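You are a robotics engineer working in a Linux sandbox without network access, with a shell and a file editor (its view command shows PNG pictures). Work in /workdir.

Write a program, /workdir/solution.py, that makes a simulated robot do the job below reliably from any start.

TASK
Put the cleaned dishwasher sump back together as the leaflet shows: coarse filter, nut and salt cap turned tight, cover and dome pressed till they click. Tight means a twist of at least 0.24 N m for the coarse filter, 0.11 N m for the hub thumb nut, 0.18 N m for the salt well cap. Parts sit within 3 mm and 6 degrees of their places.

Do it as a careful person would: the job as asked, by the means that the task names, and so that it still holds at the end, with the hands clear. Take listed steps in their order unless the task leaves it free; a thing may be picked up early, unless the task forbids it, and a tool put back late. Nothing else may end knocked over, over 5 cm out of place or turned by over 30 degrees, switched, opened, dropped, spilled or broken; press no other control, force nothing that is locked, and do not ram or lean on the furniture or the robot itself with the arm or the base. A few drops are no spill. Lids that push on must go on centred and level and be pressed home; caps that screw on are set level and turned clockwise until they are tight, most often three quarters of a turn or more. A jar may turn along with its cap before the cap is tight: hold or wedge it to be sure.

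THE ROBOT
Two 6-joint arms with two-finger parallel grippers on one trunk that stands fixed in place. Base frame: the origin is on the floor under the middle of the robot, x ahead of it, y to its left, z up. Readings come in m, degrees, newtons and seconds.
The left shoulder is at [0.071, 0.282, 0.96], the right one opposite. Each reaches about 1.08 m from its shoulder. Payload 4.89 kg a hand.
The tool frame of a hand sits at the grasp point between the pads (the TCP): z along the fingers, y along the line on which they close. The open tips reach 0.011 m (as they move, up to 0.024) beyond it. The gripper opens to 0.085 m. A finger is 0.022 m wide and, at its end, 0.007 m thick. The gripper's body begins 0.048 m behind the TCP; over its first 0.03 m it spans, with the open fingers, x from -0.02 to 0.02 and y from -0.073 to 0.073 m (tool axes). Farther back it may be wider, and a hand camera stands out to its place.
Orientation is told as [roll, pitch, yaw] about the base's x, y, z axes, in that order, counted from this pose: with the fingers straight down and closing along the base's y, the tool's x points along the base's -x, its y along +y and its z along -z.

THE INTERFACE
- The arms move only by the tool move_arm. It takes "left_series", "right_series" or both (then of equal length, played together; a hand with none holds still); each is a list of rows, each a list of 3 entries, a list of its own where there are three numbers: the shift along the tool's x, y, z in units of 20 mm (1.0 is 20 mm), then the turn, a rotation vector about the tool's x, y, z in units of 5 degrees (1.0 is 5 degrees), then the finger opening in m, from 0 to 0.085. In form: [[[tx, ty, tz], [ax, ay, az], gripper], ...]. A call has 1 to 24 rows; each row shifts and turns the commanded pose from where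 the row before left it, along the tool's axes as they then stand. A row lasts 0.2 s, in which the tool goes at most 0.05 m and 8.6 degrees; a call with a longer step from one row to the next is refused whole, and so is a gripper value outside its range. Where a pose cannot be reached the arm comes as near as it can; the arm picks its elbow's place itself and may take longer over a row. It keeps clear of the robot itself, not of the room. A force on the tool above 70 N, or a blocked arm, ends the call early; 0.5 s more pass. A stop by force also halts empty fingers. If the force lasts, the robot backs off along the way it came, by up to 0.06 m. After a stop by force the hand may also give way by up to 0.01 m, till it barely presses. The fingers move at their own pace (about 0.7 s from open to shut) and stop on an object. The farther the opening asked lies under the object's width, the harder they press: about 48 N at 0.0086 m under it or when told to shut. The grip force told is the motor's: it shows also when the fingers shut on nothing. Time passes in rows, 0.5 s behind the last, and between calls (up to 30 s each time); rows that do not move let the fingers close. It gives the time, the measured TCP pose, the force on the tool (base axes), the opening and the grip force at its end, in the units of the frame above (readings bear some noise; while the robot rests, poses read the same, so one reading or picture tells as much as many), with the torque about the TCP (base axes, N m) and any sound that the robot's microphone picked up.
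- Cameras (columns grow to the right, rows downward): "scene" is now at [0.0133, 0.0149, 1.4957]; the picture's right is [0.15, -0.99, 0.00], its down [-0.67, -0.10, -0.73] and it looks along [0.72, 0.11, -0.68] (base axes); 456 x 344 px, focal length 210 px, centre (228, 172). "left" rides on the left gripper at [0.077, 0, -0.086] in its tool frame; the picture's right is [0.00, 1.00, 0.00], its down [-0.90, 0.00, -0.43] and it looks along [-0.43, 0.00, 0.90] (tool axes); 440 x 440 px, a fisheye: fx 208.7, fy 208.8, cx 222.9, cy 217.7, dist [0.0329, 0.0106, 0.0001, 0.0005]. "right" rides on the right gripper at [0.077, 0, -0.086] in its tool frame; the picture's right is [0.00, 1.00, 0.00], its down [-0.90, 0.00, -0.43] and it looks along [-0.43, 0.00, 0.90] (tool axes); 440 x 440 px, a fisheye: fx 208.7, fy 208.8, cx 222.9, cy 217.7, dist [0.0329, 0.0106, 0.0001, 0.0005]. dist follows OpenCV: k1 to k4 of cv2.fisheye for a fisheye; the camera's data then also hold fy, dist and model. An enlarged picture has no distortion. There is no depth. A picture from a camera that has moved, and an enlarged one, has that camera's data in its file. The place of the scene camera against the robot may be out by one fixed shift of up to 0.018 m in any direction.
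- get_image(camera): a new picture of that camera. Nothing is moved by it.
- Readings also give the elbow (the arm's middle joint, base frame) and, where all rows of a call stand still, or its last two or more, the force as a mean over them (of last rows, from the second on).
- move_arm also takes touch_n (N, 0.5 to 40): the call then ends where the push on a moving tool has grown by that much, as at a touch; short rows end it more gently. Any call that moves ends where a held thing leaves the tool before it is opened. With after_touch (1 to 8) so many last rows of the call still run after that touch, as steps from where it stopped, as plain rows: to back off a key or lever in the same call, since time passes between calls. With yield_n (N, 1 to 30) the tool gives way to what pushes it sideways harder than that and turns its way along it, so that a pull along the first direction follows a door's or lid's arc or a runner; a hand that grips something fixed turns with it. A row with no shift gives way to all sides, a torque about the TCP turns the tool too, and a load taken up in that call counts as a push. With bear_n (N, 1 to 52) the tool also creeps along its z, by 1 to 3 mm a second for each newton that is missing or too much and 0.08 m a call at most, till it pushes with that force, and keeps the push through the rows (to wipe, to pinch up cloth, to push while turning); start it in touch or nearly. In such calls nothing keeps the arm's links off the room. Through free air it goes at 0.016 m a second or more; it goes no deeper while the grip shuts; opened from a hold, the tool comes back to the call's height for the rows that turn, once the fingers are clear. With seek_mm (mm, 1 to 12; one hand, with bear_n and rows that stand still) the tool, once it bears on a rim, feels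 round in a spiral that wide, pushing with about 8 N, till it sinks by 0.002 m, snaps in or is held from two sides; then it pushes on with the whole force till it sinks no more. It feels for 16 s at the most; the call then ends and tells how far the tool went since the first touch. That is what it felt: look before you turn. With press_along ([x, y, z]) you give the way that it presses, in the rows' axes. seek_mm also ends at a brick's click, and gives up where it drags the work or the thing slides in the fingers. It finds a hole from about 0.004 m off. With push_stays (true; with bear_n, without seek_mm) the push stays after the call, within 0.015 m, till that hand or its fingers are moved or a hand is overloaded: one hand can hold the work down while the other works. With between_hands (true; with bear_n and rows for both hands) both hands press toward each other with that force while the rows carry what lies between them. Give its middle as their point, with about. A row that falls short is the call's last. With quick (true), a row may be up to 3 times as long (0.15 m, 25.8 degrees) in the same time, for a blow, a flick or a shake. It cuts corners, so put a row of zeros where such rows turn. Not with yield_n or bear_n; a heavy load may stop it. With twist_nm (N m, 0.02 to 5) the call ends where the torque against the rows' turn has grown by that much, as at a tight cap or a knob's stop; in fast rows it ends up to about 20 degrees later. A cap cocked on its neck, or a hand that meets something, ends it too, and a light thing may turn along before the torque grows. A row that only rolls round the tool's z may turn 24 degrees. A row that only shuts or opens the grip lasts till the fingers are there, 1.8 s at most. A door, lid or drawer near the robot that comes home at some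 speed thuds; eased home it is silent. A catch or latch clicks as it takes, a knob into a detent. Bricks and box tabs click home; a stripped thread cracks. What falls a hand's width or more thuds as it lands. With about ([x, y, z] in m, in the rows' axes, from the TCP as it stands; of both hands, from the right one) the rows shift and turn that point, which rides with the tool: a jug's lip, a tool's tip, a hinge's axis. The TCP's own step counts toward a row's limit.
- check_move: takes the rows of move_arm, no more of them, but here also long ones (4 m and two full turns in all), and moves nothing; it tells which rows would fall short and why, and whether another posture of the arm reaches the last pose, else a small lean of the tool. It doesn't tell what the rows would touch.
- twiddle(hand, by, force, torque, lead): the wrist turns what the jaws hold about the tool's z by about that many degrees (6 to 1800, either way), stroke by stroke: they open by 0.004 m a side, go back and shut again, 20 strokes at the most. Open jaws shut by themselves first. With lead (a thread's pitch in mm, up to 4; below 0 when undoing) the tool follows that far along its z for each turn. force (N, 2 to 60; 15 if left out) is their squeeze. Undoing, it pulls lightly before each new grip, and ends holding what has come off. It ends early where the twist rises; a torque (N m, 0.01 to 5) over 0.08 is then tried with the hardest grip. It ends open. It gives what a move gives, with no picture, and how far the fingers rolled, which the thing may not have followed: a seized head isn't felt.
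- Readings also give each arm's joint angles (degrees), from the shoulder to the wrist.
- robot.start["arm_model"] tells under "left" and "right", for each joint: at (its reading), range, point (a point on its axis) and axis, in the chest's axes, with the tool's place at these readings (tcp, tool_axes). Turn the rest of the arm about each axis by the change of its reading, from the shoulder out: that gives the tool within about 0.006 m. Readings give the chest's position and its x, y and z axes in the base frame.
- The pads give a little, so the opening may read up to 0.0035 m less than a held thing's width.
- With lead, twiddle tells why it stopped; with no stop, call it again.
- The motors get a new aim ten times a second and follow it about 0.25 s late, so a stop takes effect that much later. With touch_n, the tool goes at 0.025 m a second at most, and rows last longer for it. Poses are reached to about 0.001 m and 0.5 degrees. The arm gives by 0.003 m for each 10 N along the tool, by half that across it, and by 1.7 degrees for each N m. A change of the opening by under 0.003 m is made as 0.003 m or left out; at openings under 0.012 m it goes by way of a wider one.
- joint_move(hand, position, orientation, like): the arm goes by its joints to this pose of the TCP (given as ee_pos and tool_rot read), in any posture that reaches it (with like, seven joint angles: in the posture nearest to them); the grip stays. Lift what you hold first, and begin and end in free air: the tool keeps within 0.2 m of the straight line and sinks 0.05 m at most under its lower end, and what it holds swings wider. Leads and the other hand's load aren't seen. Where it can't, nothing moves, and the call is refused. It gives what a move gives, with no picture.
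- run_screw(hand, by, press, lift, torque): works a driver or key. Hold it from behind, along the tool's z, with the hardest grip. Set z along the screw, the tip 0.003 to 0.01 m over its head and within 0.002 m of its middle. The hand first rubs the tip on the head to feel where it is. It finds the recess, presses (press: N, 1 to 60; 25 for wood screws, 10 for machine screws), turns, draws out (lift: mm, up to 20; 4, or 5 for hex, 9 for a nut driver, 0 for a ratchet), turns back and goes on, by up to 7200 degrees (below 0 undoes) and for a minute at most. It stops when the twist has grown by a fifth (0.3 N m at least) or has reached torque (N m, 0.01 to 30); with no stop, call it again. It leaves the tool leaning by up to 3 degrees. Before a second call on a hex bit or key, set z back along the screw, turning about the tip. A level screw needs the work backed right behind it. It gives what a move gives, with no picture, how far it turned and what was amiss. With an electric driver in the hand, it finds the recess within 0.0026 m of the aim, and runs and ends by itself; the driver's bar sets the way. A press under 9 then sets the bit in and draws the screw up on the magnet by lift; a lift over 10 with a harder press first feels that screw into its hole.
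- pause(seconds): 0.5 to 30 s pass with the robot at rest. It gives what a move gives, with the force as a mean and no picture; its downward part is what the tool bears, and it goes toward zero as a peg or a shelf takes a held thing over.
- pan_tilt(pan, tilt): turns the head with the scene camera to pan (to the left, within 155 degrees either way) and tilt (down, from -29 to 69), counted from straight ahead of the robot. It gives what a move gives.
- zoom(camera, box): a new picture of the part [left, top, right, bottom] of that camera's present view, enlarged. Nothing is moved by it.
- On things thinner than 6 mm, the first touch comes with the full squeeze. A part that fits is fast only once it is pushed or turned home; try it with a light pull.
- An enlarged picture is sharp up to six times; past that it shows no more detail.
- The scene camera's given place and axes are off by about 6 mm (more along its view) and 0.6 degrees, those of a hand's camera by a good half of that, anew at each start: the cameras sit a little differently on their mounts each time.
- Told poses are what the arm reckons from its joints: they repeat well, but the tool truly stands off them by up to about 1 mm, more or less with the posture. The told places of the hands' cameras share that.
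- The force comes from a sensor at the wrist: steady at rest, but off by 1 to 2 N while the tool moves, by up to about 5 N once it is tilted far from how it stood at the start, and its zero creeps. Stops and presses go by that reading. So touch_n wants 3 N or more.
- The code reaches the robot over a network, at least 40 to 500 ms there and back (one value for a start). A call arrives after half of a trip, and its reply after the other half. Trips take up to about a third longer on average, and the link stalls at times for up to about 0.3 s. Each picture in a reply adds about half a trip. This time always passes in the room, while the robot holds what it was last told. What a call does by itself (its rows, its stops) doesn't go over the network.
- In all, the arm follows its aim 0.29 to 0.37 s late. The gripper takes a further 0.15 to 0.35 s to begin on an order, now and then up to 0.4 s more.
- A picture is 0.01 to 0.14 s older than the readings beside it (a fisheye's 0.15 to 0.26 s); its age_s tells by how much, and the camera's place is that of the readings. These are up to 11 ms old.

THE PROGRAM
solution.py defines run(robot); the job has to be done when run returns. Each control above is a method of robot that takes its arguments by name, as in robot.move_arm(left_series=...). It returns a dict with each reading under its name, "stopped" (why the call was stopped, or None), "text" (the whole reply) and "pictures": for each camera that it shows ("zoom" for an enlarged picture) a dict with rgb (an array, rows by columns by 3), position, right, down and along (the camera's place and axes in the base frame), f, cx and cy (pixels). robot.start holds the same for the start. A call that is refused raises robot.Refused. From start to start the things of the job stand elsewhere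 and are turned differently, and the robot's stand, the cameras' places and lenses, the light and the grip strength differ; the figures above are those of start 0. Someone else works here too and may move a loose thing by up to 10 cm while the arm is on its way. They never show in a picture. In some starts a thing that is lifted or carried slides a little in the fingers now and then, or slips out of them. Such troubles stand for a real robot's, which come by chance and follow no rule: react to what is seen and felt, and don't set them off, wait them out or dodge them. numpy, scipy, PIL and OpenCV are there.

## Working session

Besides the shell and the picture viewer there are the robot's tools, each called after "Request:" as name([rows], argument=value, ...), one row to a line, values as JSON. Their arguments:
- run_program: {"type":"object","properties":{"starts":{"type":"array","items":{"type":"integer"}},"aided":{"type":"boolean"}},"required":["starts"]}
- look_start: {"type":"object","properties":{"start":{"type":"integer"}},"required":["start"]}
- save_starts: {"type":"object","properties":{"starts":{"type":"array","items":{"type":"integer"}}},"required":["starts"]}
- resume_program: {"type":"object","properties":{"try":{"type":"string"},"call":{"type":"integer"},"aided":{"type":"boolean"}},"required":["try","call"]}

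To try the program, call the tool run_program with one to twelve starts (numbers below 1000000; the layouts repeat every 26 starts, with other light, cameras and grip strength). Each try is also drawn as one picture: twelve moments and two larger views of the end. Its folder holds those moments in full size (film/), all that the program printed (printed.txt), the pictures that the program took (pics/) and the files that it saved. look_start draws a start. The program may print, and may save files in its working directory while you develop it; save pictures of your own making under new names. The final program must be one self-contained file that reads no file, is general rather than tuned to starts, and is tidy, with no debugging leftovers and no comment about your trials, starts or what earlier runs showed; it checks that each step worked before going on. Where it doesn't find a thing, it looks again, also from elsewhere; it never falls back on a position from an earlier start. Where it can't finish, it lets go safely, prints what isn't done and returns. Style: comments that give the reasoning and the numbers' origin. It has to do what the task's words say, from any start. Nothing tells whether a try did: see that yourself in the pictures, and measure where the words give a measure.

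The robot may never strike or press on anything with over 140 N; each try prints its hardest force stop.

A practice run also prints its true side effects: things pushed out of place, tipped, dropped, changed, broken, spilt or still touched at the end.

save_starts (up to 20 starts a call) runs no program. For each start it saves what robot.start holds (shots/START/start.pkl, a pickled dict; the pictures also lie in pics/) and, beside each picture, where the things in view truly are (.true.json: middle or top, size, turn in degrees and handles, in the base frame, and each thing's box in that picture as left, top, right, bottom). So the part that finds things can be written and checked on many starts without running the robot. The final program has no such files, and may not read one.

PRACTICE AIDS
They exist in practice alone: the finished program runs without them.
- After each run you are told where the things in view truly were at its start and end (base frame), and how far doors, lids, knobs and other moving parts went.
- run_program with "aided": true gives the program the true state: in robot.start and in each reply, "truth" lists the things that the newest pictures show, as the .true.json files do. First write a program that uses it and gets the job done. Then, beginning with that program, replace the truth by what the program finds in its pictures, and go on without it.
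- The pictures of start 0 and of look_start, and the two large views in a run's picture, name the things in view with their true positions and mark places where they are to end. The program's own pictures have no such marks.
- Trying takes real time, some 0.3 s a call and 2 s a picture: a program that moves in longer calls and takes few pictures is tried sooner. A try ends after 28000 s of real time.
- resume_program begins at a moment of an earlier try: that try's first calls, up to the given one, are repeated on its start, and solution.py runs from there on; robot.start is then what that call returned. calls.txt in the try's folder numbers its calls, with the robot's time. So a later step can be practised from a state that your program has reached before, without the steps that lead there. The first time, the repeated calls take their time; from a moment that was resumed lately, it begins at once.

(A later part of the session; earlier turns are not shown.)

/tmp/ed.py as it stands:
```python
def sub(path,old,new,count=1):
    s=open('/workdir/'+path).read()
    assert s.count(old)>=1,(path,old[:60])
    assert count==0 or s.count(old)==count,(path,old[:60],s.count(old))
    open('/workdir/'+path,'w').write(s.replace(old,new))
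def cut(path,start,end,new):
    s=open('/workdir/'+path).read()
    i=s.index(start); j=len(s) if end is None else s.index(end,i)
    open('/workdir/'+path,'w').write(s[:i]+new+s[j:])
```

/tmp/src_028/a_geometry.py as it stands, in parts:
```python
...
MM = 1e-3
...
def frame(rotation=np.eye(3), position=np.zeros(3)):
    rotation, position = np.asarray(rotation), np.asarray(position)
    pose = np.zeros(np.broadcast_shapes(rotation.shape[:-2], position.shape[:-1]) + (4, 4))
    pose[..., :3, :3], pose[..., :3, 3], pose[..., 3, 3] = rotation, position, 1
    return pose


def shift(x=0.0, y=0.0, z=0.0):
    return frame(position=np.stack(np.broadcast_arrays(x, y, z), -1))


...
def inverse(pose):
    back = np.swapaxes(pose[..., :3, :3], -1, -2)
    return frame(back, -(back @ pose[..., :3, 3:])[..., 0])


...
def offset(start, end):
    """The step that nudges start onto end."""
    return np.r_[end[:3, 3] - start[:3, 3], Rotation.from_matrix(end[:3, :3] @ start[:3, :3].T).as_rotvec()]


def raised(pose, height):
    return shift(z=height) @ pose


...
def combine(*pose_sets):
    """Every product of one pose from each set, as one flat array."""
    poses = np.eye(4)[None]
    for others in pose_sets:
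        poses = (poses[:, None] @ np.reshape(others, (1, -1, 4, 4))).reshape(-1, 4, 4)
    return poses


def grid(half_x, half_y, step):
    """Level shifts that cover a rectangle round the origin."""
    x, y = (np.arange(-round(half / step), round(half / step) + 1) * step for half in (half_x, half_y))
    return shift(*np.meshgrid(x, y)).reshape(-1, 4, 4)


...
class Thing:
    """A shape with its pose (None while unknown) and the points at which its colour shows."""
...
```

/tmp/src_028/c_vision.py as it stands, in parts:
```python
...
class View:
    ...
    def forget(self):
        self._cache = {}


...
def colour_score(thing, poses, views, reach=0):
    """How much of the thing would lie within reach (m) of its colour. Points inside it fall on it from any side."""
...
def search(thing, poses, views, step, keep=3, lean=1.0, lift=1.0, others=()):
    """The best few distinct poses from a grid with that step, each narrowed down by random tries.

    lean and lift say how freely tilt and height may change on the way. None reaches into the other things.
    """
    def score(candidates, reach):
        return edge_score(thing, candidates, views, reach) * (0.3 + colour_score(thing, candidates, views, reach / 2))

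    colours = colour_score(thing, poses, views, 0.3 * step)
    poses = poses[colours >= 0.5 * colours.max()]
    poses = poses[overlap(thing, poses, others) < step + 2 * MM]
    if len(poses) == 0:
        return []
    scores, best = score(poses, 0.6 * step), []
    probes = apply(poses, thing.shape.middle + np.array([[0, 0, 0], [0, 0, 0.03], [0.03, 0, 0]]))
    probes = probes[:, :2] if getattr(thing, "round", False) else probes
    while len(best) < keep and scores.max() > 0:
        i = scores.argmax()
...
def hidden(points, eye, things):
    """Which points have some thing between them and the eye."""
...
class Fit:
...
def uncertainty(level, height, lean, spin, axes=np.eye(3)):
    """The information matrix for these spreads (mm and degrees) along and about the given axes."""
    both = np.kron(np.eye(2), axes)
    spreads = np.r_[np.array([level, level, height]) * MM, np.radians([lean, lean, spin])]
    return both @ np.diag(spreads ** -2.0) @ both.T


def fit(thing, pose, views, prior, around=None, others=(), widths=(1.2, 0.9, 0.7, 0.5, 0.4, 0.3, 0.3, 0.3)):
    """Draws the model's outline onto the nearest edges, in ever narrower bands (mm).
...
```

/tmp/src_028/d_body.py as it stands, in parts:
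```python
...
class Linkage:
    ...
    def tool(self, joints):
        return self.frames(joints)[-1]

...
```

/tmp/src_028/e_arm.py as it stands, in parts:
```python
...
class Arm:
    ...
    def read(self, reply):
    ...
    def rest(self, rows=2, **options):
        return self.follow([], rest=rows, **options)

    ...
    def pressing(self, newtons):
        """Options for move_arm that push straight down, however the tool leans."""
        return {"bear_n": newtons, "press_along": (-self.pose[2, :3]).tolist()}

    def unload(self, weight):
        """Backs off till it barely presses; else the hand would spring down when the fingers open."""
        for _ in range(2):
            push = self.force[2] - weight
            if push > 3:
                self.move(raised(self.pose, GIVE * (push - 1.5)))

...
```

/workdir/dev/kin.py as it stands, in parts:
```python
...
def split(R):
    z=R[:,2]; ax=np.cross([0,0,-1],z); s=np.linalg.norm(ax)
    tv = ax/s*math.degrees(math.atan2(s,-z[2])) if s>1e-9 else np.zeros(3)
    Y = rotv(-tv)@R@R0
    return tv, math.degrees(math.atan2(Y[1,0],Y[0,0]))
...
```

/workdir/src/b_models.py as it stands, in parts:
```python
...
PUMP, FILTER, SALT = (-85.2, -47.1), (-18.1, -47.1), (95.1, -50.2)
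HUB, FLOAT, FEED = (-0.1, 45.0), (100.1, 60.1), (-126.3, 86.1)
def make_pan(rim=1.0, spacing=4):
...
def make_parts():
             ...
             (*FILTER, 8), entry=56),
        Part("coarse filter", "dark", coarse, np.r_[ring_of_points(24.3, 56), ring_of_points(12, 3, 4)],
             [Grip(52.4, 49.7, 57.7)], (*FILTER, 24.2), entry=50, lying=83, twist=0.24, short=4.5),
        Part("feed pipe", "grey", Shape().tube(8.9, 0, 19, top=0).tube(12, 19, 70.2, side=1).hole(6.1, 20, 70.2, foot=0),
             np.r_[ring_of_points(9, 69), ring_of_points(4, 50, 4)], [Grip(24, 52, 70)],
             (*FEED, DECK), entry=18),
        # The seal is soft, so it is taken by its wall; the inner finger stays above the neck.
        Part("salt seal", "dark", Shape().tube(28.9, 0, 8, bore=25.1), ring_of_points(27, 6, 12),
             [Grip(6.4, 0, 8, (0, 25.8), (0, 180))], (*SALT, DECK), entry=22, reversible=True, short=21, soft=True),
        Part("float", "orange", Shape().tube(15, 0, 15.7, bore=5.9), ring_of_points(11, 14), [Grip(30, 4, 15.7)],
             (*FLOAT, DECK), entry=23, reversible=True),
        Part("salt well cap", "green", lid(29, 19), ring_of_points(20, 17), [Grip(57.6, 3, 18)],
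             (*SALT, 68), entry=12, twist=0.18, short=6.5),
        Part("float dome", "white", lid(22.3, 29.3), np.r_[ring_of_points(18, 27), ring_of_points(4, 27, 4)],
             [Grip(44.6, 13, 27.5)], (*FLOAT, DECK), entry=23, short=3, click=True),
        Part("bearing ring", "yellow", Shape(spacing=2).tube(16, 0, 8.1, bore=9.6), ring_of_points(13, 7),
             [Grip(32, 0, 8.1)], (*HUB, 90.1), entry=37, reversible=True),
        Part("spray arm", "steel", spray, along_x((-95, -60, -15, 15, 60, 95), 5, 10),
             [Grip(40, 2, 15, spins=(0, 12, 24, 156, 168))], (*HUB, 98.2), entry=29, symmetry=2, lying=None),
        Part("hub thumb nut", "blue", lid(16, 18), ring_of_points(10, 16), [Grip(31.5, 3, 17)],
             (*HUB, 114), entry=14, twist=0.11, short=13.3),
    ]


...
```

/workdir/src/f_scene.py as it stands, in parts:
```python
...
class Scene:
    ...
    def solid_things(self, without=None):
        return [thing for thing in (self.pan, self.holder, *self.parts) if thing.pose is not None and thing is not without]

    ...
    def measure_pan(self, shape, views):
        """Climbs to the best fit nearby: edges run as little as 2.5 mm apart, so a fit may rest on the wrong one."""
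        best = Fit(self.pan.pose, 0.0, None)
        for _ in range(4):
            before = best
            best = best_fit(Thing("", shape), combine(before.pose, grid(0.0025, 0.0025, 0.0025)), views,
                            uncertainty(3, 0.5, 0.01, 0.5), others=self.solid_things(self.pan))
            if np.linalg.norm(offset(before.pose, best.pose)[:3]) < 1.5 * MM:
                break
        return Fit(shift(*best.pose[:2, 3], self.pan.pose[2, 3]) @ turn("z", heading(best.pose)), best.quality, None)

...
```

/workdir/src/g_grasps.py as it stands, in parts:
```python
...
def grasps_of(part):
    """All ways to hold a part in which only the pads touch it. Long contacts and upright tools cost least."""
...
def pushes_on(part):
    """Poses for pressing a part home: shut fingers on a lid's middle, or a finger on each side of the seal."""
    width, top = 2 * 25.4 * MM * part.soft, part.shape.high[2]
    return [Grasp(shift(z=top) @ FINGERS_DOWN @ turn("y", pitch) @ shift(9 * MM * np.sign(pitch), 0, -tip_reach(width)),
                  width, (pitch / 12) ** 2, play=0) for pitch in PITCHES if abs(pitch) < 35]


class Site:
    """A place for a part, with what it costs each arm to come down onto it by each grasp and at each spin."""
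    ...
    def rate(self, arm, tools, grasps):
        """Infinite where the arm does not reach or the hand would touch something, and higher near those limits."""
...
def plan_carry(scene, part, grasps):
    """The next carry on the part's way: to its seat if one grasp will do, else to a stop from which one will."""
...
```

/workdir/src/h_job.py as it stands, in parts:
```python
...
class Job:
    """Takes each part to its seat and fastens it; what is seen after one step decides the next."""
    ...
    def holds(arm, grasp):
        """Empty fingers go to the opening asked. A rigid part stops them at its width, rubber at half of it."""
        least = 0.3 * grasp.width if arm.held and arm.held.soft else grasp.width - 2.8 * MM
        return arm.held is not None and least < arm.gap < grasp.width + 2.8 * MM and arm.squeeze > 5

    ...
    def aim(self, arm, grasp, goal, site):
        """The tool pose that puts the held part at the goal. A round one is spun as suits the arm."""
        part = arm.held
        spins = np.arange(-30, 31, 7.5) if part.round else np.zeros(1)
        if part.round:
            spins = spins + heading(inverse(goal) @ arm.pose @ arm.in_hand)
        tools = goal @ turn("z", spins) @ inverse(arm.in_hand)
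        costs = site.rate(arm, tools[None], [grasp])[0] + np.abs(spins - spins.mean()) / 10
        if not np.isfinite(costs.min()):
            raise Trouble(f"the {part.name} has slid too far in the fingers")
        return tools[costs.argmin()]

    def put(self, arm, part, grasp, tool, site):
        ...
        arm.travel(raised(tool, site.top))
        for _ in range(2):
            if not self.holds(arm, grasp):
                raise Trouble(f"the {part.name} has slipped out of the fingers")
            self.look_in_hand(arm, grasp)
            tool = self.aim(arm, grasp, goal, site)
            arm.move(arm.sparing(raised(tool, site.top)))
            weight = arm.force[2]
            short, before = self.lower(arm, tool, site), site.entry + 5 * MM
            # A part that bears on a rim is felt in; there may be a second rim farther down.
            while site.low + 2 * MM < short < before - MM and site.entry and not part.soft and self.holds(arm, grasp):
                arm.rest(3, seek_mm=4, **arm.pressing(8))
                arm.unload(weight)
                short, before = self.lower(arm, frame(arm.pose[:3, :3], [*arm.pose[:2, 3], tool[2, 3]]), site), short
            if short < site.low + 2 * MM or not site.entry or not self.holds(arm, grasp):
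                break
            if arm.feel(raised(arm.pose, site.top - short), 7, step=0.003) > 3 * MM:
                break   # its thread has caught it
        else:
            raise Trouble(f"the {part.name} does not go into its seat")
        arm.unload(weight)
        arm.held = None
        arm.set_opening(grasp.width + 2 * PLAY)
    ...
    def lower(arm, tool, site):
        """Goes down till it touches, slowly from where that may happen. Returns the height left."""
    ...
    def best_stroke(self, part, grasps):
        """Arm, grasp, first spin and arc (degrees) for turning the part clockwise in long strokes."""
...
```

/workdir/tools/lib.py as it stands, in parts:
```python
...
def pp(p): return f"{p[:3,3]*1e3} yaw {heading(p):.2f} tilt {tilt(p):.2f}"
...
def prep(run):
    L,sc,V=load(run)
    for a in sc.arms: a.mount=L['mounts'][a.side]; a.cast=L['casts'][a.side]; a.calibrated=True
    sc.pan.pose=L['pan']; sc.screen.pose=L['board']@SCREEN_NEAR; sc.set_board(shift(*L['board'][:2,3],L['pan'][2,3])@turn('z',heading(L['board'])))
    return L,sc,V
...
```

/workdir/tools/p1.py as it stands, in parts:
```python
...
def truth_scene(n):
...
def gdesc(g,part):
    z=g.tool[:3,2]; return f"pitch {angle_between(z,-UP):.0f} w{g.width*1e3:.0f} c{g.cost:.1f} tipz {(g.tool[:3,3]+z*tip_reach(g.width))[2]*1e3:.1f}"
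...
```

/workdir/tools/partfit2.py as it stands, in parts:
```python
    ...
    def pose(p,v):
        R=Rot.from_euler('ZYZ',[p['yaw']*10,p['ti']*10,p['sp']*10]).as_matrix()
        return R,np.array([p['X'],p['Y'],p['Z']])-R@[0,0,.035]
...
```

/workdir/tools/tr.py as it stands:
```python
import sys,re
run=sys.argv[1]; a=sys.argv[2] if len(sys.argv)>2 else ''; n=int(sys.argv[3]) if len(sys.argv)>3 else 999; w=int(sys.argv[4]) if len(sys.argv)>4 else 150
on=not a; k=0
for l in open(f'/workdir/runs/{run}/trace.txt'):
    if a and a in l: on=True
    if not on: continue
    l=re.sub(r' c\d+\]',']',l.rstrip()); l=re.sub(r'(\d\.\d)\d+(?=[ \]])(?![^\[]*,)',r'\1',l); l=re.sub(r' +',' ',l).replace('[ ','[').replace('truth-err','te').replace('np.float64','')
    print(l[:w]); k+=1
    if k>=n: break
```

View /workdir/runs/030_start2/pics/000_scene.png

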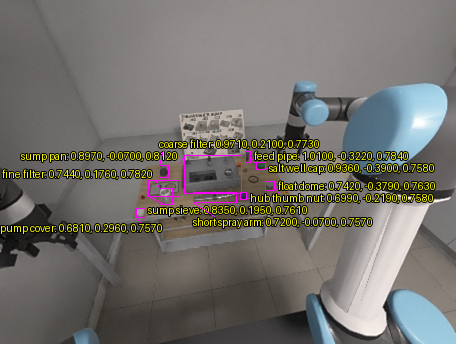

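```bash
cd /workdir; grep -H "TROUBLE" runs/02[5789]_start*/trace.txt | grep -v seal | sed -E 's/runs\/(...)_start([0-9]+)\/trace.txt:\[([0-9]+) .*TROUBLE/\1_\2@\3/' | awk '{k=$1; $1=""; a[$0]=a[$0]" "k; n[$0]++} END{for(m in a) print n[m], m, "::", substr(a[m],1,110)}' | sort -k2 | cut -c1-200; grep -h -o -i "[^|]*\(slid\|slip\|leaves\|left the\|thud\)[^|]*" runs/02[5789]_start*/moves.txt | sed -E 's/.*(gap [0-9.]+ [0-9.]+)//' | cut -c1-120 | sort | uniq -c | sort -rn | head
```

```text
1  bearing ring: the bearing ring is not to be found ::  027_1@910
1  coarse filter: the coarse filter is no longer where it was ::  025_8@354
1  fine filter: the fine filter has slid too far in the fingers ::  025_5@623
1  fine filter: the fine filter is not to be found ::  027_7@477
9  no free way for the left arm ::  025_9@261 025_9@261 025_9@261 025_9@261 025_9@261 025_9@261 025_9@261 025_9@261 025_9@261
1  no grasp brings the coarse filter to its seat ::  029_31@344
1  no grasp brings the pump cover to its seat ::  025_7@97
1  pump cover: the left camera gets no free view ::  025_7@98
1  something is in the way to the fine filter ::  029_27@300
2  spray arm: the spray arm has slid too far in the fingers ::  027_11@715 027_3@836
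2  spray arm: the spray arm is not to be found ::  025_4@862 027_4@884
1  sump sieve: the sump sieve is no longer where it was ::  025_5@355
1  the bearing ring is not in the fingers ::  025_8@681
3  the bearing ring is not to be found ::  027_1@762 027_1@840 027_1@910
2  the check valve has slid too far in the fingers ::  025_9@88 025_9@91
1  the check valve is no longer where it was ::  025_9@61
8  the coarse filter does not come free ::  029_26@275 029_27@487 029_29@270 029_30@267 029_33@265 029_35@380 029_36@277 029_37@237
3  the coarse filter does not go into its seat ::  025_5@714 025_5@777 029_35@311
1  the coarse filter does not stay in its seat ::  029_31@488
2  the coarse filter is no longer where it was ::  025_8@354 029_31@382
4  the coarse filter is not in the fingers ::  025_8@323 025_8@343 025_9@260 027_0@289
1  the feed pipe has slipped out of the fingers ::  029_31@506
1  the fine filter does not go into its seat ::  025_5@520
5  the fine filter has slid too far in the fingers ::  025_5@402 025_5@452 025_5@563 025_5@611 029_27@230
5  the fine filter is not to be found ::  027_7@229 027_7@295 027_7@357 027_7@411 027_7@477
1  the fingers do not get round the sump sieve ::  025_5@245
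2  the hub thumb nut does not come free ::  027_3@882 027_3@900
5  the hub thumb nut does not go into its seat ::  025_4@920 027_11@749 027_11@792 027_4@912 027_4@954
1  the hub thumb nut is no longer where it was ::  025_8@897
6  the left arm did not get through (fell short) ::  027_12@231 027_12@259 027_12@287 027_12@288 027_3@214 027_4@955
9  the left arm did not get through (stopped in row 1 (left hand): the arm was blocked (arm near the robot's body); the commanded pose is now the measured one) ::  027_12@291 027_12@292 027_12@293 027
1  the left arm did not get through (stopped in row 10 (left hand): the arm was blocked (forearm on something outside); the commanded pose is now the measured one) ::  025_7@56
1  the left arm did not get through (stopped in row 3 (left hand): the held thing left the tool; the commanded pose is now the measured one) ::  025_8@966
1  the left arm did not get through (stopped in row 5 (left hand): the arm was blocked; the commanded pose is now the measured one) ::  025_7@128
2  the left arm did not get through (stopped in row 5 (left hand): the held thing left the tool; the commanded pose is now the measured one) ::  025_4@757 025_5@168
7  the left camera gets no free view ::  025_7@98 025_7@98 025_7@98 025_7@98 025_7@268 025_9@261 027_12@293
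1  the pan is not to be seen ::  027_4@967
3  the pump cover is no longer where it was ::  027_12@94 029_33@96 029_34@98
1  the right arm did not get through (stopped in row 10 (right hand): the held thing left the tool; the commanded pose is now the measured one) ::  028_1@127
7  the right camera gets no free view ::  025_7@98 025_7@98 025_7@98 025_7@98 025_7@266 025_7@268 025_9@261
1  the salt well cap does not go into its seat ::  029_30@426
1  the salt well cap is no longer where it was ::  025_0@463
1  the spray arm does not come free ::  028_1@243
1  the spray arm does not go into its seat ::  027_0@795
1  the spray arm does not stay in its seat ::  028_1@309
34  the spray arm has slid too far in the fingers ::  027_0@797 027_1@926 027_1@928 027_1@951 027_1@953 027_10@664 027_10@666 027_10@689 027_10@691 027_10@712 027_
2  the spray arm has slipped out of the fingers ::  025_0@815 025_4@761
1  the spray arm is no longer where it was ::  029_27@840
7  the spray arm is not to be found ::  025_0@908 025_4@862 027_0@897 027_0@979 027_4@722 027_4@796 027_4@884
7  the spray arm is not to be made out in the fingers ::  025_0@745 025_0@748 025_0@774 025_4@649 025_4@652 025_4@732 025_4@735
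1  the sump sieve has slipped out of the fingers ::  027_1@130
2  the sump sieve is no longer where it was ::  025_5@217 025_5@355
1  the sump sieve is not to be found ::  025_5@334
     10  stopped in row 3 (right hand): the held thing left the tool; the commanded pose is now the measured one right joints al
     10  stopped in row 3 (right hand): the held thing left the tool; the commanded pose is now the measured one
      8  stopped in row 4 (left hand): the held thing left the tool; the commanded pose is now the measured one left joints allo
      8  stopped in row 4 (left hand): the held thing left the tool; the commanded pose is now the measured one
      4  stopped in row 4 (right hand): the held thing left the tool; the commanded pose is now the measured one right joints al
      4  stopped in row 4 (right hand): the held thing left the tool; the commanded pose is now the measured one
      3  stopped in row 5 (right hand): the held thing left the tool; the commanded pose is now the measured one right joints al
      3  stopped in row 5 (right hand): the held thing left the tool; the commanded pose is now the measured one
      3  stopped in row 5 (left hand): the held thing left the tool; the commanded pose is now the measured one left joints allo
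      3  stopped in row 5 (left hand): the held thing left the tool; the commanded pose is now the measured one
```

```bash
cd /workdir; python tools/tr.py 029_start27 "===== fine filter" 42 170; python tools/tr.py 029_start31 "===== feed pipe" 12 170
```

```text
[158 377s v51] ===== fine filter
[162 388s v53] inspect fine filter True [662.9 230.3 747.9] yaw -1.5 tilt 0.2 te [0.8 1.2 -0.9] ttilt 0 [0.44, 0.44, 0.62, 0.62, 0.46, 0.38, 0.4, 0.31, 0.46, 0.39, 0.43, 
[162 388s v53] carry right 1.8 pitch 0 w51 c1.1 tipz 58.0 seat
[167 406s v55] seat right [-0.6 0.6 -0.0] 0.7 truth [847. 30. 812.] -90.0
[176 426s v56] picked, corrected by [-0.9 -0.8 0.6] gap 0.0 19.2 [0.6]
[179 430s v57] in hand [-0.0 0.2 -0.9] [-0.2 -0.9 -0.3] te [-0.4 0.8 0. ] ttilt 0 [0.64, 0.72, 0.72, 0.57, 0.72, 0.4]
[184 443s v57] lowered, short 1.3 F [-0.3 0.4 0.6]
[191 457s v59] inspect fine filter True [786.0 49.3 758.7] yaw -7.5 tilt 0.2 te [-1.8 0.3 1.9] ttilt 0 beside 0.8 above 2.8 deg 0.2 [0.62, 0.51, 0.45, 0.53, 0.41, 0.42, 0
[191 457s v59] carry right 1.5 pitch 0 w51 c1.4 tipz 59.5 seat
[195 468s v61] seat right [3.6 4.2 0.5] 0.7 truth [847. 30. 812.] -90.0
[204 489s v62] picked, corrected by [0.0 -0.6 0.0] gap 0.0 19.4 [0.7]
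[207 492s v63] in hand [0.2 0.5 0.6] [-0.2 -0.1 -0.1] te [-1.5 -0.1 2.1] ttilt 0 [0.72, 0.72, 0.72, 0.58, 0.6, 0.4]
[211 498s v63] lowered, short 57.8 F [-0.2 1. 0.3]
[215 520s v63] lowered, short 52.9 F [-0.7 0.5 1.2]
[219 541s v63] lowered, short 50.3 F [-0.3 0.4 0.5]
[223 562s v63] lowered, short 48.9 F [0. 0.7 1.8]
[227 583s v63] lowered, short 48.4 F [0.1 0.9 1.2]
[230 587s v64] in hand [-7.6 0.1 -6.1] [-0.2 -5.8 1.1] te [0.7 1.6 -0.3] ttilt 3 [0.42, 0.45, 0.61, 0.49, 0.36, 0.3]
[230 587s v64] TROUBLE the fine filter has slid too far in the fingers
[236 601s v66] pan [833.8 29.4 747.9] yaw -89.8 tilt 0.0 [0.54, 0.56, 0.5] truth [847. 30. 812.] -90.0
[240 609s v68] inspect fine filter False [796.1 55.6 811.1] yaw 47.3 tilt 6.2 te [11.8 14.9 13.0] ttilt 43 beside 9.1 above 55.0 deg 6.2 [0.38, 0.43, 0.43, 0.5, 0.44, 0.4
[246 622s v71] cands fine filter False 0.1 8s [([791.0, 51.0, 789.0], 0, 0.61), ([788.0, 51.0, 789.0], 0, 0.58), ([791.0, 50.0, 789.0], 0, 0.58)] ([0.782, 0.038, 0.831], 
[250 636s v73] inspect fine filter True [790.6 51.5 755.6] yaw 5.6 tilt 0.0 te [8.6 13.5 -42.2] ttilt 43 beside 5.8 above -0.3 deg 0.0 [0.5, 0.5, 0.49, 0.45, 0.53, 0.41, 
[250 636s v73] carry right 1.6 pitch 0 w51 c1.4 tipz 59.5 seat
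[254 647s v75] seat right [8.1 -3.3 0.0] 0.7 truth [847. 30. 812.] -90.0
[263 668s v76] picked, corrected by [0.2 -0.2 0.0] gap 0.0 20.0 [0.5]
[266 672s v77] in hand [-0.6 -0.5 1.0] [0.1 -0.5 -0.0] te [10.7 11.5 -41.5] ttilt 43 [0.49, 0.51, 0.52, 0.54, 0.48, 0.4]
[271 684s v77] lowered, short 8.5 F [-1.9 1.8 0.7]
[273 688s v77] lowered, short -2.1 F [-0.1 1.2 1.1]
[280 702s v79] inspect fine filter False [794.8 43.9 755.9] yaw 45.3 tilt 0.0 te [13.8 3.9 -41.9] ttilt 38 beside 0.0 above 0.0 deg 0.0 [0.49, 0.47, 0.53, 0.5, 0.5, 0.46,
[286 715s v82] cands fine filter False 0.1 10s [([773.0, 99.0, 836.0], 89, 0.55), ([792.0, 48.0, 789.0], 0, 0.54), ([778.0, 38.0, 838.0], 88, 0.54)] ([0.781, 0.04, 0.831]
[290 731s v84] inspect fine filter False [806.5 98.7 834.7] yaw -179.0 tilt 88.8 te [-7.6 58.7 4.5 ] ttilt 38 beside 58.8 above 46.4 deg 88.8 [0.36, 0.4, 0.42, 0.42, 0.46
[294 742s v86] inspect fine filter True [792.4 49.4 755.5] yaw 4.4 tilt 1.9 te [11.0 8.4 -42.3] ttilt 38 beside 5.3 above -0.4 deg 1.9 [0.49, 0.47, 0.37, 0.49, 0.47, 0.46
[294 742s v86] carry right 1.8 pitch 0 w51 c1.4 tipz 59.5 seat
[298 753s v88] seat right [-0.8 -1.9 -0.4] 0.6 truth [847. 30. 812.] -90.0
[300 761s v88] TROUBLE something is in the way to the fine filter
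[304 768s v90] pan [832.2 28.8 747.9] yaw -89.5 tilt 0.0 [0.57, 0.58, 0.5] truth [847. 30. 812.] -90.0
[308 777s v92] inspect fine filter False [792.4 49.4 755.5] yaw 64.4 tilt 1.9 te [11.0 8.4 -42.3] ttilt 38 beside 7.3 above -0.4 deg 1.9 [0.41, 0.39, 0.38, 0.48, 0.43, 0.
[316 796s v95] cands fine filter False 0.1 9s [([795.0, 120.0, 840.0], 91, 0.57), ([803.0, 81.0, 839.0], 92, 0.55), ([768.0, 34.0, 816.0], 2, 0.53)] ([0.781, 0.04, 0.831]
[320 812s v97] inspect fine filter False [796.3 153.4 841.1] yaw -94.4 tilt 91.4 te [13.5 80.3 9.3] ttilt 38 beside 74.4 above 51.3 deg 91.4 [0.43, 0.4, 0.45, 0.41, 0.45,
[324 821s v99] inspect fine filter False [812.1 48.8 839.4] yaw 104.7 tilt 91.6 te [22.4 40.8 7.5 ] ttilt 38 beside 39.0 above 49.4 deg 91.6 [0.39, 0.5, 0.48, 0.46, 0.48,
[324 821s v99] cands fine filter True 0.1 4s [([781.0, 38.0, 826.0], 37, 0.57), ([784.0, 47.0, 796.0], 21, 0.57), ([783.0, 44.0, 796.0], 23, 0.56)] ([0.781, 0.04, 0.831],
[488 1424s v125] ===== feed pipe
[492 1433s v127] inspect feed pipe True [896.7 -198.3 751.2] yaw -19.4 tilt 0.1 te [-0.2 -1.3 2.3] ttilt 0 [0.78, 0.78, 0.78, 0.7]
[492 1433s v127] carry left 4.0 pitch 42 w24 c2.9 tipz 65.2 seat
[496 1443s v129] seat left [0.8 0.1 0.1] 0.7 truth [893. 95. 812.] -90.0
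[506 1467s v130] TROUBLE the feed pipe has slipped out of the fingers
[509 1473s v131] pan [882. 93.5 750.9] yaw -89.8 tilt 0.0 [0.57, 0.57, 0.5] truth [893. 95. 812.] -90.0
[516 1491s v134] cands feed pipe False 0.1 7s [([898.0, -197.0, 783.0], 0, 0.62), ([898.0, -197.0, 784.0], 0, 0.62), ([898.0, -198.0, 783.0], 1, 0.61)] ([0.897, -0.196, 0
[520 1505s v136] inspect feed pipe True [898.4 -196.3 750.4] yaw -1.7 tilt 0.1 te [1.3 -0.3 1.5] ttilt 0 [0.15, 0.15, 0.31, 0.34, 0.33, 0.35, 0.32, 0.33, 0.39, 0.34, 0.35
[520 1505s v136] carry left 4.1 pitch 42 w24 c2.9 tipz 65.2 seat
[525 1523s v138] seat left [-1.2 0.2 -0.3] 0.7 truth [893. 95. 812.] -90.0
[535 1547s v139] picked, corrected by [-0.7 -1.6 0.1] gap 0.0 19.1 [0.8]
[538 1552s v140] in hand [0.1 -0.2 -0.4] [0.0 0.2 -0.1] te [0.9 -1.2 1.6] ttilt 0 [0.79, 0.82, 0.81, 0.81, 0.81, 0.6]
```

```bash
cd /workdir; python tools/tr.py 029_start33 "===== pump cover" 9 170; python tools/tr.py 029_start34 "===== pump cover" 9 170;  python tools/tr.py 029_start27 "===== salt seal" 22 170; grep -h "inspect" runs/029_start*/trace.txt | grep beside | awk '{for(i=1;i<=NF;i++) if($i=="above") a=$(i+1); n=$6" "$7; if (a<5 && a>-5) s[n]=s[n]" "a} END{for(k in s) print k, s[k]}'
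```

```text
[84 223s v31] ===== pump cover
[88 232s v33] inspect pump cover True [810.5 263.6 750.3] yaw 7.4 tilt 0.0 te [0.5 -1.3 1.1 ] ttilt 0 [0.24, 0.2, 0.7, 0.7, 0.7, 0.7, 0.43, 0.4, 0.51, 0.71, 0.56, 0.69, 0
[88 232s v33] carry left 0.9 pitch 0 w39 c0.8 tipz 4.5 seat
[92 243s v35] seat left [-0.2 -0.0 -0. ] 0.8 truth [847. 30. 812.] -90.0
[96 252s v36] TROUBLE the pump cover is no longer where it was
[99 258s v37] pan [834.9 28.1 750.0] yaw -90.1 tilt 0.0 [0.47, 0.47, 0.4] truth [847. 30. 812.] -90.0
[103 266s v39] inspect pump cover False [810.5 263.6 750.3] yaw -7.6 tilt 0.0 te [82.5 24.6 1.1 ] ttilt 0 [0.01, 0.01, 0.02, 0.02, 0.04, 0.03, 0.03, 0.02, 0.02, 0.02, 0.0
[109 279s v42] cands pump cover False 0.1 6s [([728.0, 238.0, 758.0], 0, 0.56), ([728.0, 238.0, 758.0], 0, 0.55), ([728.0, 238.0, 758.0], 0, 0.55)] ([0.728, 0.239, 0.757]
[113 291s v44] inspect pump cover True [728.2 237.9 750.2] yaw 3.0 tilt 0.0 te [0.2 -1.0 1. ] ttilt 0 [0.69, 0.69, 0.69, 0.69, 0.7, 0.69, 0.66, 0.68, 0.39, 0.3, 0.4, 0.42
[86 270s v32] ===== pump cover
[90 282s v34] inspect pump cover True [639.2 392.1 750.8] yaw -1.6 tilt 0.0 te [1.2 -0.8 1.6] ttilt 0 [0.14, 0.11, 0.43, 0.39, 0.66, 0.7, 0.65, 0.7, 0.6, 0.69, 0.36, 0.37
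[90 282s v34] carry right 2.3 pitch 24 w39 c1.7 tipz 8.4 seat
[94 303s v36] seat right [0.0 -0.3 0.0] 0.8 truth [847. 30. 812.] -90.0
[98 316s v37] TROUBLE the pump cover is no longer where it was
[101 325s v38] pan [835.7 28.6 751.2] yaw -90.1 tilt 0.0 [0.52, 0.51, 0.5] truth [847. 30. 812.] -90.0
[105 336s v40] inspect pump cover False [639.2 392.1 750.8] yaw 58.4 tilt 0.0 te [-32.7 57.1 1.6] ttilt 0 [0.05, 0.05, 0.1, 0.1, 0.18, 0.14, 0.19, 0.17, 0.15, 0.15, 0.12,
[113 361s v43] cands pump cover False 0.1 3s [([673.0, 333.0, 759.0], 0, 0.65), ([673.0, 333.0, 759.0], 0, 0.65), ([598.0, 265.0, 750.0], 0, 0.23)] ([0.672, 0.335, 0.757]
[117 378s v45] inspect pump cover True [673.2 333.7 751.6] yaw -2.1 tilt 0.0 te [1.2 -1.2 2.3] ttilt 0 [0.81, 0.81, 0.81, 0.8]
[548 1401s v159] ===== salt seal
[552 1411s v161] inspect salt seal True [896.7 -349.9 747.9] yaw 18.9 tilt 0.2 te [-3.2 1.0 -1.0] ttilt 0 [0.84, 0.84, 0.83, 0.8]
[552 1411s v161] carry right 4.5 pitch 0 w6 c2.9 tipz 1.5 seat
[558 1431s v163] seat right [-0.3 0.9 -0.2] 0.6 truth [842. 28. 812.] -89.0
[567 1448s v164] picked, corrected by [0.6 -0.1 0.1 ] gap 0.0 20.4 [0.5]
[570 1453s v165] in hand [0.8 0.4 -1.5] [-0.9 -0.4 -0.2] te [-0.8 1.7 -0.7] ttilt 0 [0.75, 0.82, 0.83, 0.74, 0.71, 0.7]
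[570 1453s v165] TROUBLE the salt seal has slid too far in the fingers
[573 1459s v166] in hand [1.4 0.3 -2. ] [-1.0 -0.4 -0.4] te [-1.1 1.4 0.1] ttilt 1 [0.77, 0.82, 0.83, 0.69, 0.83, 0.6]
[573 1459s v166] TROUBLE the salt seal has slid too far in the fingers
[581 1481s v168] pan [827.3 28.5 747.9] yaw -88.4 tilt 0.0 [0.6, 0.62, 0.6] truth [842. 28. 812.] -89.0
[585 1491s v170] inspect salt seal True [897.2 -350.3 748.8 ] yaw 169.7 tilt 0.3 te [-1.7 0.6 -0.2 ] ttilt 0 [0.78, 0.77, 0.79, 0.7]
[585 1491s v170] carry right 3.9 pitch 0 w6 c2.9 tipz 1.5 seat
[589 1502s v172] seat right [1.1 0.0 0.0] 0.6 truth [842. 28. 812.] -89.0
[598 1519s v173] picked, corrected by [0.2 -0.3 0.5] gap 0.0 48.0 [0.7]
[601 1524s v174] in hand [0.9 0.1 -1.2] [0.0 -0.3 0.4] te [-1.7 -0.9 1.1 ] ttilt 1 [0.79, 0.82, 0.84, 0.79, 0.84, 0.6]
[605 1530s v174] lowered, short 20.2 F [-0.8 1.3 1.5]
[612 1543s v176] inspect salt seal True [782.3 -68.7 824.5] yaw 124.1 tilt 13.2 te [-1.0 -0.9 -2.5] ttilt 0 beside 1.1 above 16.5 deg 13.2 [0.47, 0.4, 0.46, 0.42, 0.47, 0
[616 1555s v176] lowered, short 18.7 F [0.1 0.6 0.7]
[619 1561s v176] pressed True
[623 1568s v178] inspect salt seal True [781.5 -67.0 810.2] yaw -0.3 tilt 1.1 te [-1.4 0.9 1.2] ttilt 0 beside 1.1 above 2.3 deg 1.1 [0.73, 0.61, 0.73, 0.61, 0.73, 0.61, 
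[627 1580s v178] lowered, short 1.0 F [-0.1 0.6 1.5]
[629 1584s v178] pressed True
check valve  0.1 0.3 0.0 3.9 0.3 0.2 0.3 0.4 0.2 0.1 0.1
salt well  0.4 0.1 0.0 -0.2 -0.3 -0.2 0.0 0.2 -0.1
fine filter  1.6 2.8 -0.3 0.0 -0.4 -0.4 0.0 -0.1 0.4 0.0 -0.3 0.4 0.0 0.2 0.4
sump sieve  0.8 -0.7 -0.0 -0.0 -1.0 -0.7 -0.1 -0.7 -0.5 -0.4
float dome  3.4 0.2 0.7 0.2 1.0 0.1 2.0 0.2 0.8 0.1 0.2 0.0 2.3 0.3 1.6 0.1 1.9 -0.1
bearing ring  -0.2 0.5 -0.0 -0.4 -0.4 -0.1 -0.3 0.1
salt seal  2.3 2.3 2.1 0.3 0.2 0.0 0.1 -0.1 -0.1 0.2 0.4
feed pipe  -0.2 0.3 -0.3 0.2 -0.1 0.0 -0.7 0.1 -1.0 -0.1 1.1 0.1
pump cover  2.9 0.5 1.5 0.6 1.8 0.5 2.0 0.5 1.8 0.6 1.8 0.1 0.7 -0.1 1.5 0.4 -0.0 0.6 2.3 0.3
float True  0.4 -0.1 0.3 -0.3 -0.2 0.5 0.3 -0.1 0.5
spray arm  0.2 0.7 0.0 -0.1 0.2 -0.0 0.2 0.3 0.3 0.3 -0.3 0.3
coarse filter  4.7 0.5 -2.6 -2.3 2.9 0.5 4.1 3.8 1.3 3.9 3.6 0.6 -0.5 0.4 3.2 3.0 0.4 3.3 0.5 3.3 3.5 0.1 2.1 -1.8 0.2 4.2 3.5 0.9
hub thumb  2.1 1.6 -0.0 1.7 1.9
```

```bash
cd /workdir; cp -r src /tmp/src_029; cat > /tmp/e.py <<'E'
exec(open('/workdir/tools/ed.py').read())
cut('src/f_scene.py','''        best = Fit(self.pan.pose, 0.0, None)
        for _ in range(4):''','''            if np.linalg.norm(offset(before.pose, best.pose)[:3])''','''        def fit_from(pose):
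            # What sits in the pan goes along with it, so that the same edges stay hidden.
            seated = [Thing("", part.shape, pose @ inverse(self.pan.pose) @ part.pose) for part in self.parts if part.seated]
            return fit(Thing("", shape), pose, views, uncertainty(3, 0.5, 0.01, 0.5), others=seated + self.solid_things(self.pan))

        best = Fit(self.pan.pose, 0.0, None)
        for _ in range(4):
            before = best
            best = max(map(fit_from, combine(before.pose, grid(0.0025, 0.0025, 0.0025))), key=lambda f: f.quality)
''')
sub('src/c_vision.py','''    colours = colour_score(thing, poses, views, 0.3 * step)
''','''    colours = np.concatenate([colour_score(thing, chunk, views, 0.3 * step)
                              for chunk in np.array_split(poses, len(poses) // 20000 + 1)])
''')
sub('src/b_models.py','entry=22, reversible=True, short=21','entry=23, reversible=True, short=22')
sub('src/b_models.py','(*SALT, 68), entry=12,','(*SALT, 68), entry=16,')
sub('src/b_models.py','(*HUB, 114), entry=14, twist=0.11, short=13.3','(*HUB, 115), entry=13, twist=0.11, short=12.3')
sub('src/h_job.py','''        costs = site.rate(arm, tools[None], [grasp])[0] + np.abs(spins - spins.mean()) / 10
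''','''        # It is set down by touch, so the fingers may end a little higher than planned.
        costs = site.rate(arm, raised(tools, 2 * MM)[None], [grasp])[0] + np.abs(spins - spins.mean()) / 10
''')
sub('src/h_job.py','''            short, before = self.lower(arm, tool, site), site.entry + 5 * MM
            # A part that bears on a rim is felt in; there may be a second rim farther down.
            while site.low + 2 * MM < short < before - MM and site.entry and not part.soft and self.holds(arm, grasp):
                arm.rest(3, seek_mm=4, **arm.pressing(8))
                arm.unload(weight)
                short, before = self.lower(arm, frame(arm.pose[:3, :3], [*arm.pose[:2, 3], tool[2, 3]]), site), short
''','''            short, before = self.lower(arm, tool, site), site.entry + 7 * MM
            # A part that bears on a rim is felt in; there may be more rims farther down.
            for _ in range(3 if site.entry and not part.soft else 0):
                if site.low + 2 * MM < short < before - 2 * MM and self.holds(arm, grasp):
                    arm.rest(3, seek_mm=4, **arm.pressing(8))
                    arm.unload(weight)
                    short, before = self.lower(arm, frame(arm.pose[:3, :3], [*arm.pose[:2, 3], tool[2, 3]]), site), short
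''')
E
python /tmp/e.py; cat > tools/q3.py <<'E'
exec(open('/workdir/tools/lib.py').read())
import collections
R=collections.defaultdict(list)
for run in sys.argv[1:]:
    L,sc,V=prep(run); sh=make_pan(rim=0,spacing=2).shape; done=set()
    for i,v in enumerate(V):
        t=v.d['tag']
        if t.startswith('locate_seat') and t not in done:
            done.add(t); d=v.d; sc.pan.pose=d['pan']
            for p in sc.parts: p.pose,p.seated=d['parts'][p.name]
            part=[p for p in sc.parts if t.endswith(p.name)][0]
            seen=sc.measure_pan(sh,V[i:i+2]); e=((seen.pose@part.seat)-(sc.pan.pose@part.seat))[:2,3]
            R[part.name].append(f'{np.linalg.norm(e)*1e3:.1f}/{seen.quality*100:.0f}')
            for w in V[i:i+2]: w.forget()
for k,v in R.items(): print(k.ljust(14),' '.join(x.rjust(7) for x in v))
E
python tools/q3.py 029_start{26,27,29,30,31,33,34,35,36,37}; cat tools/p1.py
```

```text
check valve     0.9/83  1.1/79  0.4/82  0.7/81  0.4/84  0.5/81  0.6/78  0.1/80  1.4/58  0.3/80
pump cover      1.2/76  0.0/83  0.4/84  0.6/81  0.2/83  0.3/80  0.4/81  0.3/83  1.7/68  0.5/81
sump sieve      0.2/82  0.8/81  0.6/79  0.4/81  0.6/84  0.2/80  0.9/77  0.2/79  0.4/81  0.2/81
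fine filter     1.4/84  0.9/80  0.3/81  0.2/77  0.5/79  0.3/80  0.7/82  0.2/78  1.0/79  0.2/77
coarse filter   1.2/15  0.7/21  0.4/24  0.4/22  10.5/0  0.1/28  1.0/23  0.5/25  1.2/14  12.1/0
feed pipe       4.1/82  1.4/75  1.2/85  1.6/67  0.6/77  0.7/84  2.0/82  1.8/81  1.0/77  2.4/71
salt seal       3.4/81  1.4/69  0.4/80  0.9/70  2.1/60  1.5/81  1.4/79  1.2/73  1.8/75  1.1/70
float           0.4/78  0.5/80  0.9/78  0.9/78  0.5/81  0.4/79  0.4/79  0.5/79  0.5/80
salt well cap   0.5/68  0.6/70  0.9/77  0.5/67  0.4/79  0.4/72  0.4/76  0.4/72  0.4/74
float dome      3.6/72  0.6/70  0.8/63  0.8/64  0.3/75  0.4/72  1.3/73  0.6/67  0.3/75
bearing ring    1.7/70  1.2/71  0.7/48  2.0/66  0.9/69  0.3/65  1.1/63  0.7/65  1.0/58
spray arm       1.3/61  0.2/64  0.4/57  0.3/59  0.2/54  0.6/64  0.2/64  0.4/58  0.4/55
hub thumb nut   1.5/65  0.5/68  0.6/54  0.8/61  0.2/61  1.4/61  0.5/66  0.4/59  0.5/60
exec(open('/workdir/tools/lib.py').read())
def truth_scene(n):
    sc=Scene(FakeRobot(n)); T={}
    for f in glob.glob(f'/workdir/shots/{n}/pics/*.true.json'):
        for x in json.load(open(f))['things']: T[x['name']]=x
    stand={0:(.87,.13),2:(.87,-.07),4:(.82,.13),5:(.867,.096),6:(.82,-.02),9:(.87,.13),10:(.87,.08),11:(.87,.08)}.get(n,(.82,.03))
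    b=shift(*stand,.749); sc.screen.pose=b@SCREEN_NEAR; sc.set_board(b); sc.holder.pose=b@shift(.041,-.212)
    t=T['sump pan']; sc.pan.pose=shift(*t['centre'][:2],.749)@turn('z',t['yaw'])@shift(*-sc.pan.shape.middle[:2])
    for p in sc.parts:
        t=T.get(TN.get(p.name,p.name))
        if t: p.pose=shift(*t['centre'])@turn('z',t['yaw'])@turn('y',t['tilt'])@shift(*-p.shape.middle)
    for a in sc.arms: a.calibrated=True
    return sc
def gdesc(g,part):
    z=g.tool[:3,2]; return f"pitch {angle_between(z,-UP):.0f} w{g.width*1e3:.0f} c{g.cost:.1f} tipz {(g.tool[:3,3]+z*tip_reach(g.width))[2]*1e3:.1f}"
if __name__=='__main__':
  for n in map(int,sys.argv[1:]):
    sc=truth_scene(n); print('== layout',n)
    for p in sc.parts:
        if p.pose is None: print(p.name,'unseen'); p.pose=sc.pan.pose@p.seat; p.seated=True; continue
        G=grasps_of(p); t0=time.time(); out=[]
        for k in range(4):
            try: c=plan_carry(sc,p,G)
            except Trouble as e: out.append(str(e)); break
            out.append(f"{c.arm.side[0]} {c.cost:.1f} {gdesc(G[c.index],p)}"+('' if c.end.entry else f" -> {pp(c.end.pose)}")); p.pose=c.end.pose
            if c.end.entry: break
        p.pose=sc.pan.pose@p.seat; p.seated=True
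        print(f"{p.name:14s} n{len(G)} {time.time()-t0:.1f}s",' | '.join(out))
```

```bash
cd /workdir; cat > tools/p3.py <<'E'
src=open('/workdir/tools/p1.py').read().split("if __name__")[0]; exec(src)
for n in map(int,sys.argv[1:]):
    sc=truth_scene(n); print('== layout',n,pp(sc.pan.pose)); sc.arms[1].calibrated=False
    job=Job.__new__(Job); job.scene=sc
    for p in sc.parts:
        if p.pose is None: print(p.name,'unseen'); p.pose=sc.board.pose@shift(-0.15,-0.3)
        G=grasps_of(p); t0=time.time(); out=[]
        if p.name=='coarse filter': p.pose=shift(-0.1,0.02)@p.pose
        for k in range(4):
            try: c=plan_carry(sc,p,G)
            except Trouble as e: out.append(str(e)); break
            out.append(f"{c.arm.side[0]} {c.cost:.1f} {gdesc(G[c.index],p)}"+('' if c.end.entry else f" -> {pp(c.end.pose)}")); p.pose=c.end.pose
            if c.end.entry: break
        p.pose=sc.pan.pose@p.seat
        if p.twist:
            s=job.best_stroke(p,G); out.append(f'stroke {gdesc(s[1],p)} arc {s[3]}')
        if p.click or p.soft:
            site=Site(sc,p,p.pose,pushes_on(p),entry=0.01); out.append(f'press {site.costs[sc.arms[0]].min(1)}')
        p.seated=True
        print(f"{p.name:14s} n{len(G)} {time.time()-t0:.1f}s",' | '.join(out))
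E
python tools/p3.py 2 6
```

```text
== layout 2 [884.3 -70.  749. ] yaw -90.00 tilt 0.00
check valve    n90 1.0s r 3.6 pitch 32 w11 c1.9 tipz 14.4
pump cover     n156 2.4s r 1.5 pitch 16 w39 c1.3 tipz 7.4 | press [0.01 0.23 0.05 0.35 0.13 0.47 0.27 0.65 0.44]
sump sieve     n360 0.3s r 3.2 pitch 32 w11 c1.9 tipz 17.4
fine filter    n152 2.8s r 2.1 pitch 8 w51 c1.5 tipz 59.7
coarse filter  n156 16.2s r 6.3 pitch 115 w52 c3.5 tipz 50.3 -> [744.46 115.54 768.95] yaw 135.00 tilt 83.00 | r 4.7 pitch 42 w52 c3.2 tipz 55.5 | stroke pitch 8 w52 c1.0 tipz 48.0 arc 225.0
feed pipe      n156 0.7s r 3.3 pitch 32 w24 c1.9 tipz 63.4
salt seal      n184 3.1s r 4.0 pitch 0 w6 c2.9 tipz 1.5 | press [0.32 0.32 0.32 0.38 0.38 0.54 0.48 0.7  0.61]
float          n156 1.0s r 2.1 pitch 8 w30 c1.5 tipz 9.4
salt well cap  n156 4.7s r 0.8 pitch 0 w58 c0.8 tipz 8.0 | stroke pitch 0 w58 c0.8 tipz 8.0 arc 225.0
float dome     n156 2.6s r 0.9 pitch 8 w45 c0.9 tipz 17.8 | press [ inf 0.5  0.04 0.35 0.1  0.44 0.19 0.53 0.32]
bearing ring   n156 1.1s r 3.9 pitch 16 w32 c2.8 tipz 4.6
spray arm      n579 0.4s r 2.3 pitch 24 w40 c1.4 tipz 7.1
hub thumb nut  n156 2.8s r 1.3 pitch 16 w32 c1.1 tipz 8.0 | stroke pitch 24 w32 c1.4 tipz 9.1 arc 105.0
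== layout 6 [834.3 -20.  749. ] yaw -90.00 tilt 0.00
check valve    n90 1.1s r 2.7 pitch 16 w11 c2.1 tipz 16.6
pump cover     n156 1.2s r 2.3 pitch 24 w39 c1.7 tipz 8.4 | press [0.01 0.17 0.05 0.28 0.13 0.44 0.26 0.61 0.44]
sump sieve     n360 0.6s no grasp brings the sump sieve to its seat
fine filter    n152 1.4s r 2.1 pitch 8 w51 c1.5 tipz 59.7
coarse filter  n156 3.0s r 4.9 pitch 42 w52 c3.2 tipz 55.5 | stroke pitch 8 w52 c1.0 tipz 48.0 arc 225.0
feed pipe      n156 1.8s r 2.5 pitch 32 w24 c1.9 tipz 63.4
salt seal      n184 3.0s r 4.0 pitch 0 w6 c2.9 tipz 1.5 | press [0.31 0.31 0.31 0.37 0.37 0.49 0.47 0.68 0.6 ]
float          n156 1.9s r 1.5 pitch 0 w30 c1.1 tipz 7.7
salt well cap  n156 4.4s r 0.8 pitch 0 w58 c0.8 tipz 8.0 | stroke pitch 0 w58 c0.8 tipz 8.0 arc 225.0
float dome     n156 2.4s r 1.0 pitch 0 w45 c0.8 tipz 17.5 | press [0.01 0.23 0.03 0.28 0.09 0.37 0.18 0.49 0.31]
bearing ring   n156 2.7s r 3.0 pitch 8 w32 c2.0 tipz 3.1
spray arm      n579 0.6s r 2.1 pitch 16 w40 c1.6 tipz 9.3
hub thumb nut  n156 2.8s r 0.9 pitch 8 w32 c0.9 tipz 7.3 | stroke pitch 16 w32 c1.1 tipz 8.0 arc 120.0
```

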